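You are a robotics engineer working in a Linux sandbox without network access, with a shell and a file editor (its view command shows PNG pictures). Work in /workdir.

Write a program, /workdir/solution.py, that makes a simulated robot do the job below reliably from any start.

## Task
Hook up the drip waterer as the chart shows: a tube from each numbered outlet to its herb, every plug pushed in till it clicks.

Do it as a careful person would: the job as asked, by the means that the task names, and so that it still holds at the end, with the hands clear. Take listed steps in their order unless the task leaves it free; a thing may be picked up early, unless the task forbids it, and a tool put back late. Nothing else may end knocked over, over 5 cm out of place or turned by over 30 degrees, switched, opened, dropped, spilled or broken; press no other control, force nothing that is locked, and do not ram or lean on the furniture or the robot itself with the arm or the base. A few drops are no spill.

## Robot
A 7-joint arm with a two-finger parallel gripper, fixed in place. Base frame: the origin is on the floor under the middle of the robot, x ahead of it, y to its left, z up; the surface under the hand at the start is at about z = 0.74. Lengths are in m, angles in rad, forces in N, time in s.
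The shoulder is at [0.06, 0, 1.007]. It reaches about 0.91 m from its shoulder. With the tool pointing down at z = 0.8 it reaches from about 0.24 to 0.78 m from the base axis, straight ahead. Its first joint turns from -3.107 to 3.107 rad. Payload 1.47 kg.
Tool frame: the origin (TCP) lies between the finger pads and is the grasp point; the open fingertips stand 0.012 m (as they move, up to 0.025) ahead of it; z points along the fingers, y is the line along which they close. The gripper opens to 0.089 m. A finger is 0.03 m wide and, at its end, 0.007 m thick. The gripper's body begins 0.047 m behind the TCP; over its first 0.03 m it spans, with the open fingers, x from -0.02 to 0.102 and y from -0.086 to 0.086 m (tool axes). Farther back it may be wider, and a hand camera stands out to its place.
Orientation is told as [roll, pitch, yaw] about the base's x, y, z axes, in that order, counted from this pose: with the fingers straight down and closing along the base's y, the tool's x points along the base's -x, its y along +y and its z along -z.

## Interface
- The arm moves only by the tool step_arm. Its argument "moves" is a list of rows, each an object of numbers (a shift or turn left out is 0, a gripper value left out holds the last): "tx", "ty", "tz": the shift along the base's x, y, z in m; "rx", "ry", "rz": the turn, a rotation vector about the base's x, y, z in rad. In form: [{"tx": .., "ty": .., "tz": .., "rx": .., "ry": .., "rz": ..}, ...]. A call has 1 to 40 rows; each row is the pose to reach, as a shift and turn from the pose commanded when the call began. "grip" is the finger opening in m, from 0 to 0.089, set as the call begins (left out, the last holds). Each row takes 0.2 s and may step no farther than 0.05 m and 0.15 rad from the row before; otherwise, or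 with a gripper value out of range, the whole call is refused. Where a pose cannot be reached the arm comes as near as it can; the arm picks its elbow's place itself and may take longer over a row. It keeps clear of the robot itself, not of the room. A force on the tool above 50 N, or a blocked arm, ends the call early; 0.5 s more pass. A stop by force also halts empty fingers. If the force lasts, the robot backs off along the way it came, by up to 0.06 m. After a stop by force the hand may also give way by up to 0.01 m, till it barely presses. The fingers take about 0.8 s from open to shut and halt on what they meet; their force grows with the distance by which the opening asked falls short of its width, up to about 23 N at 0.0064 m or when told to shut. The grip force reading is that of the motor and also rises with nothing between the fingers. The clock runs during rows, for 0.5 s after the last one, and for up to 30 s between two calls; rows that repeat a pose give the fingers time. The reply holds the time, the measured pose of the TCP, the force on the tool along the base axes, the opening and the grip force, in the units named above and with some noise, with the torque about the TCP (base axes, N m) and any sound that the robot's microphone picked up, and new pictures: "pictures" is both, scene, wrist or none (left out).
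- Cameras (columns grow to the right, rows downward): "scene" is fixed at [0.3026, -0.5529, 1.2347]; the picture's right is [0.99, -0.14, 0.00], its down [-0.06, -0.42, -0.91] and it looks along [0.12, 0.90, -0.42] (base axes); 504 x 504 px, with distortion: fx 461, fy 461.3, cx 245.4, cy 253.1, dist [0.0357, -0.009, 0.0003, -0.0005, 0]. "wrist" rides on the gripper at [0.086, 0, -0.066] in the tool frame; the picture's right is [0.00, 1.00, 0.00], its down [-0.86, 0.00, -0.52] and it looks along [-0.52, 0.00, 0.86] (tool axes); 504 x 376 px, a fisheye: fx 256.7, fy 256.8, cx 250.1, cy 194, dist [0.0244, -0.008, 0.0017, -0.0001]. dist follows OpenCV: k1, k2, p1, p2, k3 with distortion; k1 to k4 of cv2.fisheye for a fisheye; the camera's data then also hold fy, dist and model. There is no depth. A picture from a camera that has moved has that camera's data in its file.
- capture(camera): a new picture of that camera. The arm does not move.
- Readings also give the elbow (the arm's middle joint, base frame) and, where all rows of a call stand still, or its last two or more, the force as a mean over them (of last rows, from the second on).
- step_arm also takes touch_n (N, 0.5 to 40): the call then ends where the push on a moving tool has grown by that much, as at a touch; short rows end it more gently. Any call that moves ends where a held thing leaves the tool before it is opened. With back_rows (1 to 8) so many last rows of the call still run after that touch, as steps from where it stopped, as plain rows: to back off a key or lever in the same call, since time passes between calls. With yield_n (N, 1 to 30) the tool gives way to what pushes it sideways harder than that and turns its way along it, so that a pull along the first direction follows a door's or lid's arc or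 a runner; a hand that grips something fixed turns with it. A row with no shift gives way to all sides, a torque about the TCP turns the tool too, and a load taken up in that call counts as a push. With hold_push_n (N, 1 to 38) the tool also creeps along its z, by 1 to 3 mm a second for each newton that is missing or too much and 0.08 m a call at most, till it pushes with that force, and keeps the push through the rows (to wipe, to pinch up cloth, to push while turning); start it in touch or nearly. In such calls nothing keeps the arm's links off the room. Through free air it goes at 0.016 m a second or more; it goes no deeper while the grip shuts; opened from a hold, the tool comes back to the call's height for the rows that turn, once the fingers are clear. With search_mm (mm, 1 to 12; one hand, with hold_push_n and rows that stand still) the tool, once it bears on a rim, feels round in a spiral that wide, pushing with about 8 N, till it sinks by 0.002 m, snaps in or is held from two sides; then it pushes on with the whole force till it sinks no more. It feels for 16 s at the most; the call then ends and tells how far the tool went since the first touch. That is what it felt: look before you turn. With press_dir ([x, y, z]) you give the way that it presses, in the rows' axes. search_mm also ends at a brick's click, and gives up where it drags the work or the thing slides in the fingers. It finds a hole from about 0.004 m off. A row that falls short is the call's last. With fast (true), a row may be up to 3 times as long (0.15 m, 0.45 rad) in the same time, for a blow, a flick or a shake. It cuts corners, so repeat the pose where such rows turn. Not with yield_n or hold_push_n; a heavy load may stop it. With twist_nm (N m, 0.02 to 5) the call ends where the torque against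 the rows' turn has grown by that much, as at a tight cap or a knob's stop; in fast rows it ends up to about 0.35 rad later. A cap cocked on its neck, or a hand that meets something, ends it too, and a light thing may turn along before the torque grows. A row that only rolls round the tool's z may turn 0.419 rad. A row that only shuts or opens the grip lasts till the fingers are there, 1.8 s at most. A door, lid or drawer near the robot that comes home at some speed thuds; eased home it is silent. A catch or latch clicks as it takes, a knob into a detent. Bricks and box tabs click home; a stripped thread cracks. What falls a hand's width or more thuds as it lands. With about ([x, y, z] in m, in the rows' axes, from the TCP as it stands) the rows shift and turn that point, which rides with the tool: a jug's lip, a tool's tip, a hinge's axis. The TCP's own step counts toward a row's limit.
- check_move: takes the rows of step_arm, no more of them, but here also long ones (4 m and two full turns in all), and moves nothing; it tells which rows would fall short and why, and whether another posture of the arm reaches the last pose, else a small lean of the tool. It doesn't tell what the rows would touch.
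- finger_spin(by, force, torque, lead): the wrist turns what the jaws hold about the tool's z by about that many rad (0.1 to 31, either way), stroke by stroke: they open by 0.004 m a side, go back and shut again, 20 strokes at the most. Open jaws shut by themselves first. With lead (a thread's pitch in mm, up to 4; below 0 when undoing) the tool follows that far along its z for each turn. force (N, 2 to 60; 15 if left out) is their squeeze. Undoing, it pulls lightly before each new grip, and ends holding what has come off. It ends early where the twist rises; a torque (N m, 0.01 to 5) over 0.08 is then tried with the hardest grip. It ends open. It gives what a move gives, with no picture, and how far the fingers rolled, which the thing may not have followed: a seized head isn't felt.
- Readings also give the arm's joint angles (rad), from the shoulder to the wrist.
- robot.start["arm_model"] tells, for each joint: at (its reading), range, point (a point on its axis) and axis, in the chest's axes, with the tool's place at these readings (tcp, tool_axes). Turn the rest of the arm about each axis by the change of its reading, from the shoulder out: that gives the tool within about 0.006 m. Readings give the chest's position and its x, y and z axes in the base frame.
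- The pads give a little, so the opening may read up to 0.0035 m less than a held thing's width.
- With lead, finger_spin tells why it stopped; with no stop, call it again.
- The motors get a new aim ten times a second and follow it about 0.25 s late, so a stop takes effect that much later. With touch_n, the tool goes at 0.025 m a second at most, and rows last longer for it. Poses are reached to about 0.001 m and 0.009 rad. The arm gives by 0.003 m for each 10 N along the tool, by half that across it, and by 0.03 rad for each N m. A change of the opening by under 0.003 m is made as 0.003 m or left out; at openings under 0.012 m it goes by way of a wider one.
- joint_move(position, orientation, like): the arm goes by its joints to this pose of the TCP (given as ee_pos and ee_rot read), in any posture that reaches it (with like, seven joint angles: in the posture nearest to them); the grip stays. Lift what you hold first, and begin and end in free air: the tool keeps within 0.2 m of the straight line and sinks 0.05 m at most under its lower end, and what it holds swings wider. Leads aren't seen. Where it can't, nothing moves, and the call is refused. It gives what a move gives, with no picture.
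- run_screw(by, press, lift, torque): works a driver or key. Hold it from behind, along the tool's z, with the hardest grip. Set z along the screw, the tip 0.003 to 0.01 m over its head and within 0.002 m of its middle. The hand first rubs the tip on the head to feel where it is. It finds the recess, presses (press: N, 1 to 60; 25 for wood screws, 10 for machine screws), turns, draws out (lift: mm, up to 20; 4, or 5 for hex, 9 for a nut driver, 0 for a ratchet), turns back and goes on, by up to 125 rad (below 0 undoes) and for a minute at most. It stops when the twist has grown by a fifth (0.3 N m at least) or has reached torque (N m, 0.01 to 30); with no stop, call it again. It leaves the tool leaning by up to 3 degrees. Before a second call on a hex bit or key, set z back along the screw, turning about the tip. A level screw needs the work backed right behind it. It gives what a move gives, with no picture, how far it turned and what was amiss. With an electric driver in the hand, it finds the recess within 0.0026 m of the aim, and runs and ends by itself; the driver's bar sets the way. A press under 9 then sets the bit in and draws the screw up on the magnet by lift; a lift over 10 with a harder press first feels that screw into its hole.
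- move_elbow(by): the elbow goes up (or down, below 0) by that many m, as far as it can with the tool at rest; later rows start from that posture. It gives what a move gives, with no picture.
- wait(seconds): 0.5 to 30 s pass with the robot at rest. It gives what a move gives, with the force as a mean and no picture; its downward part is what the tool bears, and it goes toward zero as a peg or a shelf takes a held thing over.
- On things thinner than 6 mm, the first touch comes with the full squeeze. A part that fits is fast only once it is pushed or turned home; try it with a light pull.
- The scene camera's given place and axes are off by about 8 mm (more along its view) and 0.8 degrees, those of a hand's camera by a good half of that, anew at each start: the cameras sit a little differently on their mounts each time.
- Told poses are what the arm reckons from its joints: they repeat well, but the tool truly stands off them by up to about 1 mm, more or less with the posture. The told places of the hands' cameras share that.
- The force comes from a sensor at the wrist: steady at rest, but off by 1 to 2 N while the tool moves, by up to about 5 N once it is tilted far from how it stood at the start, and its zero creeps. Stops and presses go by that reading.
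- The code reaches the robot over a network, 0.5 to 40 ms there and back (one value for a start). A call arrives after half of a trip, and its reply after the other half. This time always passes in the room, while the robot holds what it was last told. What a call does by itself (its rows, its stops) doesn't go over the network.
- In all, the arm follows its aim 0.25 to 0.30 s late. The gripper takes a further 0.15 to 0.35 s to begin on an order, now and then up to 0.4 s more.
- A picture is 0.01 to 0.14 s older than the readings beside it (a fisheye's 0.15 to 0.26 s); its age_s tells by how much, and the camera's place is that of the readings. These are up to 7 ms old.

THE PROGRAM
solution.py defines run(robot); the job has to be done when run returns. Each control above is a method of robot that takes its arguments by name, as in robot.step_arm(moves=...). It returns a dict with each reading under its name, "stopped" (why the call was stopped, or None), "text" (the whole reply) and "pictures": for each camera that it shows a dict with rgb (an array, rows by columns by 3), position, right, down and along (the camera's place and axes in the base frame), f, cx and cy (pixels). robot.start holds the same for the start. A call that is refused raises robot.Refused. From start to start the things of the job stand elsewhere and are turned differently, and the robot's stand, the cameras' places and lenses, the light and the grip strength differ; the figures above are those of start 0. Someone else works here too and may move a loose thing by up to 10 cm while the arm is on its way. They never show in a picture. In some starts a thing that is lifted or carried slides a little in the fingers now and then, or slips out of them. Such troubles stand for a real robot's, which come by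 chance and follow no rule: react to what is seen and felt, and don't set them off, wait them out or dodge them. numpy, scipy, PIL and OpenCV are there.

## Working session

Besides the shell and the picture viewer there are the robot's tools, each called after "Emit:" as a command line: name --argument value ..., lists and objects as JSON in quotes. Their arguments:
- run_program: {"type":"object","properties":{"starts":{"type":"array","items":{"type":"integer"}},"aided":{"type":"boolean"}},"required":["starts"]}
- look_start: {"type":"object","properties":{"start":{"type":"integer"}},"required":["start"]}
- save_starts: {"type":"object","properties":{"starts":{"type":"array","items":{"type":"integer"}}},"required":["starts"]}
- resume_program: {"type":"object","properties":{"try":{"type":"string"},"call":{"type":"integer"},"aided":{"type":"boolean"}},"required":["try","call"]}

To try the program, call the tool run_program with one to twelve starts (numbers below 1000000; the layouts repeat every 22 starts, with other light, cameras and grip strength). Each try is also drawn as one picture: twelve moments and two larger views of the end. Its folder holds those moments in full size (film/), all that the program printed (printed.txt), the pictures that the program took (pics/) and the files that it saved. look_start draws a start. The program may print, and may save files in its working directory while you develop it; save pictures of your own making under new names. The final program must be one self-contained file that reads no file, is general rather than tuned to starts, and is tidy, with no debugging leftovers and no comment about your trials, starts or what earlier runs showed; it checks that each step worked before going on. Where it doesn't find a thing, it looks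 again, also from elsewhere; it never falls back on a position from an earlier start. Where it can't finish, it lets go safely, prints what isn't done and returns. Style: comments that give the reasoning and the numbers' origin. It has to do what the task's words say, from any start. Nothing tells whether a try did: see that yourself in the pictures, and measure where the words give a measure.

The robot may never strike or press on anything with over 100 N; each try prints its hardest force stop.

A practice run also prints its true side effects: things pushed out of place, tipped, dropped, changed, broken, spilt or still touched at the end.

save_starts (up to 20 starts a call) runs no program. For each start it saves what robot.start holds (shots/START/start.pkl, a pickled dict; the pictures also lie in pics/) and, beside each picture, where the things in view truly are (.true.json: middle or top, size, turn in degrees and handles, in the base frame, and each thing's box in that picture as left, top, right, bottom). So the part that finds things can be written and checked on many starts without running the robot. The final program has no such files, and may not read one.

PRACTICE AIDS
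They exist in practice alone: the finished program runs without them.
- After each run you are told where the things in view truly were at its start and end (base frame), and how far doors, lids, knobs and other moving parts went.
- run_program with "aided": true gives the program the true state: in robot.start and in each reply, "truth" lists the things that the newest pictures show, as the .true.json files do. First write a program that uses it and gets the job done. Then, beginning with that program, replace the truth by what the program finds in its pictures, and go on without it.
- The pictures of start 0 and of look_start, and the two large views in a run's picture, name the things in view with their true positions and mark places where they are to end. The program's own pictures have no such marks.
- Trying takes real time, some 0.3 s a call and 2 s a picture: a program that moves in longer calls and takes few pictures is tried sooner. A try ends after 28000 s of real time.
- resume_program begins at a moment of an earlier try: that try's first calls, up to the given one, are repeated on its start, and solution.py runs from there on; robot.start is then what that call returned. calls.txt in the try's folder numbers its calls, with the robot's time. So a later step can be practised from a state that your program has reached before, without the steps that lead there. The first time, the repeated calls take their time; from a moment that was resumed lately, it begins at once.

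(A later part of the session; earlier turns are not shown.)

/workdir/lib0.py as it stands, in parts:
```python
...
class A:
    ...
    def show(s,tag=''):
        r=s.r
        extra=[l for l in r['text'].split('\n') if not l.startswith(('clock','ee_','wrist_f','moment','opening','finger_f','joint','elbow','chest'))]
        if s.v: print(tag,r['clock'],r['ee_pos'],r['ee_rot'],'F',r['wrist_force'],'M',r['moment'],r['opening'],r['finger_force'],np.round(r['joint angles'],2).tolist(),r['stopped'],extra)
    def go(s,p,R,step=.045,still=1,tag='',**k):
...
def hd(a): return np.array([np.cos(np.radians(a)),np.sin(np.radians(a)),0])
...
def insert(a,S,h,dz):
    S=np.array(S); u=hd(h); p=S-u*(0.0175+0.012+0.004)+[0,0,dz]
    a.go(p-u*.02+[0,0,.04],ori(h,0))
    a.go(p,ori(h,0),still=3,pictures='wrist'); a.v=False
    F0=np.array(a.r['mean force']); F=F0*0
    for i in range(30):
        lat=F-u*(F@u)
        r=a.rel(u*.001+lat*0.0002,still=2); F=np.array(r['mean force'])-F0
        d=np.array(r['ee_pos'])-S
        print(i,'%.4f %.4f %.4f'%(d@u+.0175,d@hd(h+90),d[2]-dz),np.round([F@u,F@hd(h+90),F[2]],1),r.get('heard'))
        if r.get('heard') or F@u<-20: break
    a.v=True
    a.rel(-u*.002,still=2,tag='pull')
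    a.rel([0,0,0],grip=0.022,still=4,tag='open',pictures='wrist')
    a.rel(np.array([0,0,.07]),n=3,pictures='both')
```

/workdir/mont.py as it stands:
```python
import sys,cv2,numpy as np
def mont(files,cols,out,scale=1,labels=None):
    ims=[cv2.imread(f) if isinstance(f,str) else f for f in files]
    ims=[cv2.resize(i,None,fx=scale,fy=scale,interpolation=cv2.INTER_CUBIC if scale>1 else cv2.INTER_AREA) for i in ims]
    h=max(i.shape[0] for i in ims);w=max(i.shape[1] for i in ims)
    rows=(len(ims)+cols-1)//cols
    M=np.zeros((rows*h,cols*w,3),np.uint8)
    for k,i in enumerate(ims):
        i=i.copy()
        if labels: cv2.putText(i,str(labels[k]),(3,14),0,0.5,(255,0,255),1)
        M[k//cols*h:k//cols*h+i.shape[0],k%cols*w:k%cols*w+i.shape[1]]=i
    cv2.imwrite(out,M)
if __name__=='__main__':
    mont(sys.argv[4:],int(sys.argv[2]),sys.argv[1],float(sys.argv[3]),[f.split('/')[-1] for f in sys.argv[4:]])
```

Emit:
run_program --starts '[0]' --aided true

```text
start 0: the program ran to its end; ended at 65 s after 46 calls; force stops 0; side effects: none; picture: runs/011_start0/film.png
truly, at the start (base frame, m): drip tube middle [0.283, 0.233, 0.743]; tube plug middle [0.245, 0.529, 0.747], turned 9.0 degrees; tube plug middle [0.302, -0.064, 0.747], turned -176.0 degrees; drip tube middle [0.259, 0.435, 0.745]; tube plug middle [0.278, 0.731, 0.747], turned 3.0 degrees; tube plug middle [0.237, 0.138, 0.747], turned -180.0 degrees; drip tube middle [0.327, 0.364, 0.743]; tube plug middle [0.343, 0.662, 0.747], turned -3.0 degrees; tube plug middle [0.312, 0.066, 0.747], turned 177.0 degrees; drip tube middle [0.374, 0.219, 0.743]; tube plug middle [0.357, 0.517, 0.747], turned 3.0 degrees; tube plug middle [0.391, -0.079, 0.747], turned -176.0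 degrees; drip tube middle [0.405, 0.284, 0.743]; tube plug middle [0.394, 0.582, 0.747], turned 2.0 degrees; tube plug middle [0.415, -0.015, 0.747], turned -177.0 degrees; drip waterer middle [0.578, 0.358, 0.816], turned -86.0 degrees
truly, at the end (base frame, m): drip tube middle [0.283, 0.233, 0.743]; tube plug middle [0.245, 0.529, 0.748], turned 8.0 degrees; tube plug middle [0.302, -0.064, 0.748], turned -176.0 degrees; drip tube middle [0.259, 0.435, 0.745]; tube plug middle [0.279, 0.732, 0.748], turned 2.0 degrees; tube plug middle [0.238, 0.138, 0.748], turned -180.0 degrees; drip tube middle [0.327, 0.364, 0.743]; tube plug middle [0.343, 0.662, 0.747], turned -3.0 degrees; tube plug middle [0.312, 0.066, 0.747], turned 177.0 degrees; drip tube middle [0.34, 0.337, 0.757]; tube plug middle [0.457, 0.553, 0.801], turned -68.0 degrees; tube plug middle [0.374, 0.053, 0.748], turned -162.0 degrees; drip tube middle [0.405, 0.284, 0.743]; tube plug middle [0.394, 0.582, 0.747], turned 2.0 degrees; tube plug middle [0.415, -0.015, 0.747], turned -177.0 degrees; drip waterer middle [0.578, 0.358, 0.816], turned -86.0 degrees
8 -0.0074 -0.0004 0.0004 [-1.6  0.2  0. ] None
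9 -0.0070 -0.0005 0.0006 [-2.8 -0.   0.2] None
10 -0.0063 -0.0004 0.0006 [-3.8 -0.4  0.5] None
11 -0.0061 -0.0004 0.0006 [-4.4 -0.8  0.7] None
12 -0.0056 -0.0002 0.0007 [-5.2 -1.1  0.7] None
13 -0.0054 -0.0002 0.0007 [-5.9 -1.5  1. ] None
14 -0.0038 -0.0002 0.0005 [-5.7 -1.   0.7] None
15 -0.0034 -0.0002 0.0005 [-7.  -1.4  1.2] None
16 -0.0033 -0.0002 0.0005 [-7.  -1.1  0.2] None
17 -0.0032 -0.0002 0.0004 [-8.1 -1.3  0.5] None
18 -0.0028 -0.0001 0.0004 [-9.2 -1.6  0.8] None
19 -0.0027 -0.0003 0.0004 [-9.9 -0.6  0.7] None
20 -0.0021 -0.0001 -0.0003 [-11.2  -2.    0.6] None
21 -0.0021 -0.0002 -0.0003 [-10.8  -0.8  -0.1] None
22 -0.0019 -0.0003 -0.0003 [-11.9  -1.    0.2] None
23 -0.0015 -0.0004 -0.0001 [-13.3  -1.4   0.7] None
24 0.0011 -0.0014 -0.0005 [-11.7  -1.3   0.1] None
25 0.0011 -0.0014 -0.0005 [-12.3  -1.4   0.6] None
26 0.0012 -0.0014 -0.0004 [-13.8  -1.9   1.1] None
27 0.0037 -0.0020 -0.0008 [-11.9  -1.3   0.4] None
28 0.0038 -0.0021 -0.0008 [-12.   -0.7  -0.4] None
29 0.0054 -0.0024 -0.0006 [-12.3  -2.1   0. ] None
pull 58.1 [0.4462, 0.5516, 0.8232] [-0.003, 0.337, -3.068] F [-6.5, 0.8, -2.3] M [0.05, 0.13, 0.06] 0.0147 23.2 [1.3, 0.75, -0.35, 1.52, -0.06, 0.72, 1.02] None ['mean force: [-6.6, 0.8, -2.32]']
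open 60.9 [0.4462, 0.5516, 0.8232] [-0.003, 0.335, -3.067] F [-0.7, -0.4, 0.2] M [0.04, -0.08, 0.01] 0.0216 0.0 [1.3, 0.75, -0.35, 1.52, -0.06, 0.72, 1.02] None ['mean force: [-0.98, -0.17, 0.17]']
 62.3 [0.4507, 0.55, 0.9161] [-0.002, 0.344, -3.075] F [-0.4, 0.0, 0.2] M [0.0, -0.04, -0.01] 0.0216 0.0 [1.3, 0.63, -0.37, 1.43, -0.08, 0.91, 1.0] None []
 64.6 [0.3598, 0.2995, 1.0498] [0.0, 0.007, 3.14] F [0.4, -0.5, -0.6] M [0.06, 0.06, 0.01] 0.0216 0.0 [1.22, -0.21, -0.39, 2.01, -0.08, 1.32, 0.86] None ['mean force: [-0.21, -1.05, -0.28]']
[([0.245, 0.529, 0.748], 8.0), ([0.302, -0.064, 0.748], -176.0), ([0.279, 0.732, 0.748], 2.0), ([0.238, 0.138, 0.748], -180.0), ([0.343, 0.662, 0.747], -3.0), ([0.312, 0.066, 0.747], 177.0), ([0.457, 0.553, 0.801], -68.0), ([0.374, 0.053, 0.748], -162.0), ([0.394, 0.582, 0.747], 2.0), ([0.415, -0.015, 0.747], -177.0)]
```

```bash
cd /workdir && ls runs/011_start0/pics | grep png && head -12 runs/011_start0/printed.txt | cut -c1-260 && python3 mont.py v/a.png 4 1 runs/011_start0/pics/*.png
```

```text
000_scene.png
000_wrist.png
003_wrist.png
005_wrist.png
008_wrist.png
010_scene.png
010_wrist.png
012_wrist.png
013_wrist.png
015_scene.png
015_wrist.png
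053_wrist.png
054_scene.png
054_wrist.png
055_scene.png
055_wrist.png
8 -0.0074 -0.0004 0.0004 [-1.6  0.2  0. ] None
9 -0.0070 -0.0005 0.0006 [-2.8 -0.   0.2] None
10 -0.0063 -0.0004 0.0006 [-3.8 -0.4  0.5] None
11 -0.0061 -0.0004 0.0006 [-4.4 -0.8  0.7] None
12 -0.0056 -0.0002 0.0007 [-5.2 -1.1  0.7] None
13 -0.0054 -0.0002 0.0007 [-5.9 -1.5  1. ] None
14 -0.0038 -0.0002 0.0005 [-5.7 -1.   0.7] None
15 -0.0034 -0.0002 0.0005 [-7.  -1.4  1.2] None
16 -0.0033 -0.0002 0.0005 [-7.  -1.1  0.2] None
17 -0.0032 -0.0002 0.0004 [-8.1 -1.3  0.5] None
18 -0.0028 -0.0001 0.0004 [-9.2 -1.6  0.8] None
19 -0.0027 -0.0003 0.0004 [-9.9 -0.6  0.7] None
```

View /workdir/v/a.png

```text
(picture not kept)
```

```bash
cd /workdir && head -18 runs/011_start0/calls.txt | cut -c1-150; cat > solution.py <<'EOF'
import sys; sys.path.insert(0,'/workdir')
from lib0 import *
def rows(a,u,ds,**k):
    a.r=a.robot.step_arm(moves=[dict(zip(('tx','ty','tz'),map(float,u*d))) for d in ds],**k); return a.r
def run(robot):
    a=A(robot); a.v=False
    S=np.array([0.4652,0.5555,.8017]); h=4; u=hd(h)
    def rep(t):
        r=a.r; d=np.array(r['ee_pos'])-S; F=np.array(r.get('mean force',r['wrist_force']))
        print(t,r['clock'],'%.4f %.4f %.4f'%(d@u+.0245,d@hd(h+90),d[2]),np.round([F@u,F@hd(h+90),F[2]],1),r.get('heard'),r['stopped'],r['opening'])
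    rep('s')
    rows(a,u,[.004,.008,.012,.012,.012]); rep('engage')
    rows(a,u,[-.004,-.004,-.004]); rep('back')
    for D in (.014,.018,.022,.026,.030,.035,.04):
        rows(a,u,[D,0,0,0],pictures='wrist'); rep('tap %g'%D)
        print([t['centre'] for t in a.r['truth'] if t['name']=='short herb box' or t['centre'][2]>.79])
        if a.r.get('heard'): break
EOF
```

```text
1 3.2 s step_arm
2 4.7 s step_arm
3 6.3 s step_arm
4 7.6 s step_arm
5 9.7 s step_arm
6 10.7 s step_arm
7 12.8 s step_arm
8 14.4 s step_arm
9 17.6 s step_arm
10 19.1 s step_arm
11 20.7 s step_arm
12 22.2 s step_arm
13 23.4 s step_arm
14 24.6 s step_arm
15 25.7 s step_arm
16 26.9 s step_arm
17 28.1 s step_arm
18 29.2 s step_arm
```

Emit:
resume_program --try "011_start0" --call 12 --aided true

```text
start 0: the program ran to its end; ended at 32 s after 7 calls; force stops 0; side effects: drip tube a is still touched; picture: runs/012_start0/film.png
truly, at the start (base frame, m): drip tube middle [0.283, 0.233, 0.743]; tube plug middle [0.245, 0.529, 0.747], turned 9.0 degrees; tube plug middle [0.302, -0.064, 0.747], turned -176.0 degrees; drip tube middle [0.259, 0.435, 0.745]; tube plug middle [0.278, 0.731, 0.747], turned 3.0 degrees; tube plug middle [0.237, 0.138, 0.747], turned -180.0 degrees; drip tube middle [0.327, 0.364, 0.743]; tube plug middle [0.343, 0.662, 0.747], turned -3.0 degrees; tube plug middle [0.312, 0.066, 0.747], turned 177.0 degrees; drip tube middle [0.374, 0.219, 0.743]; tube plug middle [0.357, 0.517, 0.747], turned 3.0 degrees; tube plug middle [0.391, -0.079, 0.747], turned -176.0 degrees; drip tube middle [0.405, 0.284, 0.743]; tube plug middle [0.394, 0.582, 0.747], turned 2.0 degrees; tube plug middle [0.415, -0.015, 0.747], turned -177.0 degrees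; drip waterer middle [0.578, 0.358, 0.816], turned -86.0 degrees
truly, at the end (base frame, m): drip tube middle [0.283, 0.233, 0.743]; tube plug middle [0.245, 0.529, 0.748], turned 8.0 degrees; tube plug middle [0.302, -0.064, 0.748], turned -176.0 degrees; drip tube middle [0.259, 0.435, 0.745]; tube plug middle [0.279, 0.732, 0.748], turned 2.0 degrees; tube plug middle [0.238, 0.138, 0.748], turned -180.0 degrees; drip tube middle [0.327, 0.364, 0.743]; tube plug middle [0.343, 0.662, 0.747], turned -3.0 degrees; tube plug middle [0.312, 0.066, 0.747], turned 177.0 degrees; drip tube middle [0.337, 0.339, 0.759]; tube plug middle [0.451, 0.554, 0.802], turned 100.0 degrees; tube plug middle [0.376, 0.056, 0.748], turned 19.0 degrees; drip tube middle [0.405, 0.284, 0.743]; tube plug middle [0.394, 0.582, 0.747], turned 2.0 degrees; tube plug middle [0.415, -0.015, 0.747], turned -177.0 degrees; short herb box middle [0.536, 0.622, 0.826], turned -87.0 degrees
s 22.2 -0.0155 0.0002 0.0221 [-0.   0.1  0.2] None None 0.0147
engage 23.8 -0.0058 0.0003 0.0220 [-5.  -2.4  0.7] None None 0.0147
back 25.0 -0.0083 -0.0001 0.0223 [0.6 0.7 0.2] None None 0.0147
tap 0.014 26.3 -0.0035 -0.0003 0.0238 [ 4.9  1.9 -1.2] None None 0.0147
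[[0.449, 0.555, 0.803], [0.54, 0.624, 0.826]]
tap 0.018 27.7 -0.0047 -0.0003 0.0229 [ 5.1  3.  -1.7] None None 0.0147
[[0.448, 0.555, 0.802], [0.54, 0.624, 0.826]]
tap 0.022 29.1 -0.0029 -0.0007 0.0223 [ 7.9  3.7 -3.2] None None 0.0147
[[0.45, 0.554, 0.802], [0.54, 0.624, 0.826]]
tap 0.026 30.4 -0.0008 -0.0006 0.0226 [10.1  4.7 -3.4] None None 0.0147
[[0.452, 0.555, 0.802], [0.538, 0.623, 0.826]]
tap 0.03 31.8 -0.0019 -0.0012 0.0227 [ 8.6  3.3 -3. ] snap None 0.0147
[[0.451, 0.554, 0.802], [0.536, 0.622, 0.826]]
```

```bash
mkdir -p /workdir/src && cd /workdir && cat > src/a_base.py <<'EOF'
import itertools

import cv2
import numpy as np
from scipy import ndimage
from scipy.optimize import least_squares, linear_sum_assignment
from scipy.spatial import cKDTree
from scipy.spatial.transform import Rotation

TABLE = 0.74
SHOULDER = np.array([0.06, 0.0, 1.007])
UP = np.array([0.0, 0.0, 1.0])
DEG = np.pi / 180
CAMERA_IN_TOOL = np.array([0.086, 0.0, -0.066])
WIDE_OPEN = 0.089

PLUG_R = 0.0075
BODY = 0.026
STEM = 0.011
COLLAR = 0.008
TUBE_R = 0.00275
TUBE_LENGTH = 0.556
SOCKET_Z = TABLE + 0.0617
CUBE = 0.020


def ahead(heading):
    return np.array([np.cos(heading), np.sin(heading), 0.0])


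def left_of(heading):
    return ahead(heading + np.pi / 2)


def wrap(angle):
    return (angle + np.pi) % (2 * np.pi) - np.pi


def bearing(vector):
    return np.arctan2(vector[..., 1], vector[..., 0])


def norm(vectors):
    return np.linalg.norm(vectors, axis=-1)


def at_height(point, z):
    return np.array([point[0], point[1], z])


# ---------------------------------------------------------------- the arm

FINGERS_DOWN = np.diag([1.0, -1.0, -1.0])


def attitude(heading, lean=0.0, roll=0.0):
    """Tool axes with the camera ahead along `heading`, the hand leaning back and rolled to the right."""
    return Rotation.from_euler('ZXY', [heading, roll, -lean]).as_matrix() @ FINGERS_DOWN


class Pose:
    def __init__(self, pos, heading, lean=0.0, roll=0.0):
        self.pos, self.heading, self.lean, self.roll = np.array(pos, float), heading, lean, roll

    @property
    def axes(self):
        return attitude(self.heading, self.lean, self.roll)

    def shifted(self, shift):
        return Pose(self.pos + shift, self.heading, self.lean, self.roll)

    def at_height(self, z):
        return Pose(at_height(self.pos, z), self.heading, self.lean, self.roll)

    def wrist_turn(self):
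        """About the reading of the last joint, which is 0 with the camera facing away from the base."""
        return wrap(bearing(self.pos - SHOULDER) - self.heading)

    def stretch(self):
        """Shoulder to wrist centre, which sits 0.247 behind the TCP and 0.076 to the side (arm model)."""
        z = self.axes[:, 2]
        out = self.pos - 0.247 * z - SHOULDER
        side = out - z * (out @ z)
        return norm(out - 0.076 * side / norm(side))


class Arm:
    def __init__(self, robot):
        self.robot, self.reply = robot, robot.start

    @property
    def pos(self):
        return np.array(self.reply['ee_pos'])

    @property
    def axes(self):
        return Rotation.from_euler('xyz', self.reply['ee_rot']).as_matrix() @ np.diag([-1.0, 1.0, -1.0])

    @property
    def pose(self):
        heading, roll, pitch = Rotation.from_matrix(self.axes @ FINGERS_DOWN).as_euler('ZXY')
        return Pose(self.pos, heading, -pitch, roll)

    @property
    def force(self):
        return np.array(self.reply.get('mean force') or self.reply['wrist_force'])

    @property
    def opening(self):
        return self.reply['opening']

    def step(self, rows, **options):
        keys = ('tx', 'ty', 'tz', 'rx', 'ry', 'rz')
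        self.reply = self.robot.step_arm(moves=[dict(zip(keys, map(float, row))) for row in rows], **options)
        return self.reply

    def shift(self, shift, rows=1, rest=0, **options):
        return self.step([np.asarray(shift) * min(i + 1, rows) / rows for i in range(rows + rest)], **options)

    def line_to(self, goal, start, turn, pace):
        """Poses from start to goal. The heading goes the way round that keeps the last joint off its stops."""
        swing = wrap(bearing(goal.pos - SHOULDER) - bearing(start.pos - SHOULDER))
        yaw = wrap(goal.heading - start.heading)
        yaw += 2 * np.pi * np.round((turn + swing - yaw - goal.wrist_turn()) / (2 * np.pi))
        change = np.array([yaw, goal.lean - start.lean, goal.roll - start.roll])
        count = int(max(1, np.ceil(norm(goal.pos - start.pos) / pace), np.ceil(np.abs(change).sum() / (3 * pace))))
        return [Pose(start.pos + (goal.pos - start.pos) * t, *([start.heading, start.lean, start.roll] + change * t))
                for t in np.arange(1, count + 1) / count]

    def path(self, goals, pace):
        start = self.pose
        joint = self.reply['joint angles'][6]
        turn, poses = joint + wrap(start.wrist_turn() - joint), []
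        for goal in goals:
            poses += self.line_to(goal, start, turn, pace)
            start, turn = goal, goal.wrist_turn()
        return poses

    def rows_for(self, poses):
        pos, axes = self.pos, self.axes
        return [np.r_[p.pos - pos, Rotation.from_matrix(p.axes @ axes.T).as_rotvec()] for p in poses]

    def move(self, *goals, pace=0.045, rest=0, **options):
        """Goes through the goals in straight lines; True if it got to the last one."""
        poses = self.path(goals, pace)
        while poses:
            part, poses = poses[:20], poses[20:]
            if poses:
                self.step(self.rows_for(part), **{k: v for k, v in options.items() if k != 'pictures'})
            else:
                self.step(self.rows_for(part + part[-1:] * rest), **options)
            if self.reply['stopped'] or norm(self.pos - part[-1].pos) > 0.004:
                return False
        return True
EOF
cat > src/b_view.py <<'EOF'


# ---------------------------------------------------------------- pictures

class View:
    """A picture of the hand camera. `mount` (turn, shift) corrects the camera's told place."""

    def __init__(self, picture, mount):
        self.rgb = np.asarray(picture['rgb'], np.float32)
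        u, _, vt = np.linalg.svd(np.array([picture['right'], picture['down'], picture['along']]).T)
        self.told_axes, self.told_pos = u @ vt, np.array(picture['position'], float)
        self.focal = np.array([picture['f'], picture['fy']])
        self.centre = np.array([picture['cx'], picture['cy']])
        self.dist = np.array(picture['dist'])
        self.remount(mount)

    def remount(self, mount):
        self.axes = self.told_axes @ Rotation.from_rotvec(mount[:3]).as_matrix()
        self.pos = self.told_pos + self.told_axes @ mount[3:]

    def spread(self, angle):
        k, a2 = self.dist, angle * angle
        return 1 + a2 * (k[0] + a2 * (k[1] + a2 * (k[2] + a2 * k[3])))

    def project(self, points):
        q = (points - self.pos) @ self.axes
        off = np.hypot(q[..., 0], q[..., 1]) + 1e-12
        angle = np.arctan2(off, q[..., 2])
        return q[..., :2] * (angle * self.spread(np.minimum(angle, 1.5)) / off)[..., None] * self.focal + self.centre

    def ray(self, pixels):
        m = (np.asarray(pixels, float) - self.centre) / self.focal
        off = norm(m) + 1e-12
        angle = off
        for _ in range(6):
            angle = off / self.spread(angle)
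        return np.concatenate([m * (np.sin(angle) / off)[..., None], np.cos(angle)[..., None]], -1) @ self.axes.T

    def on_level(self, pixels, z):
        ray = self.ray(pixels)
        return self.pos + ray * ((z - self.pos[2]) / np.minimum(ray[..., 2], -1e-3))[..., None]

    def sample(self, image, points):
        """Values of an image of this view at points of the room; 0 outside the picture."""
        pixels = self.project(points).astype(np.float32)
        flat = pixels.reshape(-1, 2)
        padded = np.zeros((-(-len(flat) // 1024) * 1024, 2), np.float32)
        padded[:len(flat)] = flat
        values = cv2.remap(image, padded.reshape(-1, 1024, 2), None, cv2.INTER_LINEAR)
        return values.reshape(len(padded), *image.shape[2:])[:len(flat)].reshape(pixels.shape[:-1] + image.shape[2:])


class Frame:
    """A level frame: u ahead along `heading`, v to its left, z as in the base frame."""

    def __init__(self, origin, heading):
        self.origin, self.heading = at_height(origin, 0.0), heading
        self.axes = np.array([ahead(heading), left_of(heading), UP])

    def to_base(self, local):
        return self.origin + np.asarray(local, float) @ self.axes

    def to_local(self, points):
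        return (np.asarray(points) - self.origin) @ self.axes.T

    def grid(self, us, vs, z):
        u, v = np.meshgrid(us, vs, indexing='ij')
        return self.to_base(np.stack([u, v, np.full_like(u, z)], -1))


def disc(width):
    return cv2.getStructuringElement(cv2.MORPH_ELLIPSE, (width | 1, width | 1))


def tube_bundle(view):
    """Frame at the middle of the tubes that one picture shows, facing across them and away from the robot."""
    step = 0.0025
    span = np.arange(-0.6, 0.6, step)
    points = Frame(view.pos, 0.0).grid(span, span, TABLE + TUBE_R)
    rgb = view.sample(view.rgb, points)
    # Closing wipes out whatever is thin and dark; a tube is such a line with yellow-brown wood all round.
    ground = cv2.morphologyEx(rgb, cv2.MORPH_CLOSE, disc(9))
    wood = (ground[..., 0] > 1.3 * ground[..., 2]) & (ground[..., 0] > ground[..., 1]) & (ground[..., 0] > 70)
    line = (rgb[..., 0] < 0.55 * ground[..., 0]) & ndimage.binary_erosion(wood, iterations=2)
    labels, _ = ndimage.label(line, np.ones((3, 3)))
    line &= np.bincount(labels.ravel())[labels] > 100
    if line.sum() < 400:
        return None
    soft = cv2.GaussianBlur(line.astype(np.float32), (0, 0), 1.5)
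    gx, gy = np.gradient(soft)
    heading = 0.5 * np.arctan2(2 * (gx * gy).sum(), (gx * gx - gy * gy).sum())
    middle = np.median(points[line], axis=0)
    return Frame(middle, heading if ahead(heading) @ (middle - SHOULDER) > 0 else wrap(heading + np.pi))
EOF
cat > dev.py <<'EOF'
import glob,json,pickle,os,sys,cv2,numpy as np
from mont import mont
def build():
    return ''.join(open(f).read() for f in sorted(glob.glob('/workdir/src/*.py')))
def load(f):
    p=json.load(open(f.replace('.png','.json'))); p['rgb']=cv2.imread(f)[...,::-1].copy(); return p
def core(g):
    open('/tmp/core_%d.py'%os.getpid(),'w').write(build()); exec(compile(build(),'/tmp/core_%d.py'%os.getpid(),'exec'),g)
EOF
cat > t2.py <<'EOF'
from dev import *
core(globals())
for s in list(range(26))+[44,45]:
    v=View(load(f'shots/{s}/pics/000_wrist.png'),np.zeros(6)); F=tube_bundle(v)
    T={}
    for c in('wrist','scene'):
        for t in json.load(open(f'shots/{s}/pics/000_{c}.true.json'))['things']: T[t['name']]=t
    w=T['drip waterer']; h=(w['yaw']+90)*DEG; o=np.array(w['centre'])-ahead(h)*.0935
    print(s,F.origin.round(2),round(F.heading/DEG),round(wrap(h)/DEG),F.to_local(o).round(2),o.round(2))
EOF
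python3 t2.py
```

```text
0 [0.32 0.32 0.  ] 0 4 [0.16 0.04 0.82] [0.48 0.35 0.82]Traceback (most recent call last):
  File "/workdir/t2.py", line 8, in <module>
    w=T['drip waterer']; h=(w['yaw']+90)*DEG; o=np.array(w['centre'])-ahead(h)*.0935
      ~^^^^^^^^^^^^^^^^
KeyError: 'drip waterer'
```

```bash
cd /workdir && cat > t2.py <<'EOF'
from dev import *
core(globals())
for s in list(range(26))+[44,45]:
    v=View(load(f'shots/{s}/pics/000_wrist.png'),np.zeros(6)); F=tube_bundle(v)
    T={}
    for c in('wrist','scene'):
        for t in json.load(open(f'shots/{s}/pics/000_{c}.true.json'))['things']: T[t['name']]=t
    if 'drip waterer' not in T: print(s,F.origin.round(2),round(F.heading/DEG)); continue
    w=T['drip waterer']; h=(w['yaw']+90)*DEG; o=np.array(w['centre'])-ahead(h)*.0935
    print(s,F.origin.round(2),round(F.heading/DEG),round(wrap(h)/DEG),F.to_local(o).round(2),o.round(2))
EOF
python3 t2.py
```

```text
0 [0.32 0.32 0.  ] 0 4 [0.16 0.04 0.82] [0.48 0.35 0.82]
1 [0.35 0.25 0.  ] -1
2 [0.36 0.25 0.  ] -1
3 [0.34 0.28 0.  ] 0 -1 [0.13 0.02 0.82] [0.47 0.3  0.82]
4 [0.49 0.17 0.  ] 1
5 [0.39 0.31 0.  ] -2
6 [0.34 0.28 0.  ] 3
7 [0.43 0.24 0.  ] 1
8 [0.36 0.22 0.  ] -2
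9 [ 0.15 -0.3   0.  ] -84
10 [0.41 0.26 0.  ] -1 0 [ 0.16 -0.    0.82] [0.58 0.25 0.82]
11 [0.47 0.18 0.  ] 0
12 [0.45 0.26 0.  ] 0
13 [0.43 0.2  0.  ] -3
14 [0.37 0.17 0.  ] -3
15 [0.42 0.33 0.  ] 2
16 [ 0.38 -0.3   0.  ] -95 -84 [ 0.1  -0.02  0.82] [ 0.35 -0.4   0.82]
17 [ 0.44 -0.32  0.  ] -88 -85 [ 0.1  -0.05  0.82] [ 0.39 -0.43  0.82]
18 [0.29 0.28 0.  ] 0
19 [ 0.31 -0.28  0.  ] -88 -90 [0.16 0.03 0.82] [ 0.35 -0.44  0.82]
20 [0.37 0.32 0.  ] -2
21 [0.34 0.21 0.  ] -1
22 [0.33 0.29 0.  ] 1
23 [0.36 0.27 0.  ] 0 1 [0.11 0.02 0.82] [0.47 0.29 0.82]
24 [0.36 0.26 0.  ] -2
25 [0.35 0.3  0.  ] 0 -1 [ 0.12 -0.    0.82] [0.47 0.3  0.82]
44 [0.33 0.25 0.  ] 1
45 [0.35 0.21 0.  ] -1
```

```bash
cd /workdir && cat > solution.py <<'EOF'
import sys; sys.path.insert(0,'/workdir')
from dev import *
core(globals())
def run(robot):
    arm=Arm(robot); Z=np.zeros(6)
    def look(F,u,v,z,lean,turn=0):
        p=Pose([0,0,0],F.heading+turn*DEG,lean*DEG); p.pos=F.to_base([u,v,z])-p.axes@CAMERA_IN_TOOL
        ok=arm.move(p,rest=2,pictures='wrist')
        print(u,v,z,ok,round(p.stretch(),3),np.round(arm.reply['joint angles'],2).tolist(),round(p.wrist_turn(),2),arm.reply['stopped'])
        return View(arm.reply['pictures']['wrist'],Z)
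    F=tube_bundle(View(robot.start['pictures']['wrist'],Z))
    F=tube_bundle(look(F,0.12,0,1.2,12))
    print('F',F.origin.tolist(),F.heading)
    look(F,.14,-.2,1.17,10); look(F,.14,.2,1.17,10)
    F=Frame(F.to_base([.14,0,0]),F.heading)
    for u,v in [(0,.28),(-.14,.22),(-.22,.03),(.03,-.05),(-.10,-.25),(.02,-.38)]:
        look(F,u,v,1.06,31+9+np.arctan2(-.32-u,.32)/DEG)
    look(F,-.13,-.33,1.0,20,-70)
    look(F,-.13,.33,1.0,20,90)
    look(F,-.12,.05,1.12,80)
EOF
```

```text
(no output)
```

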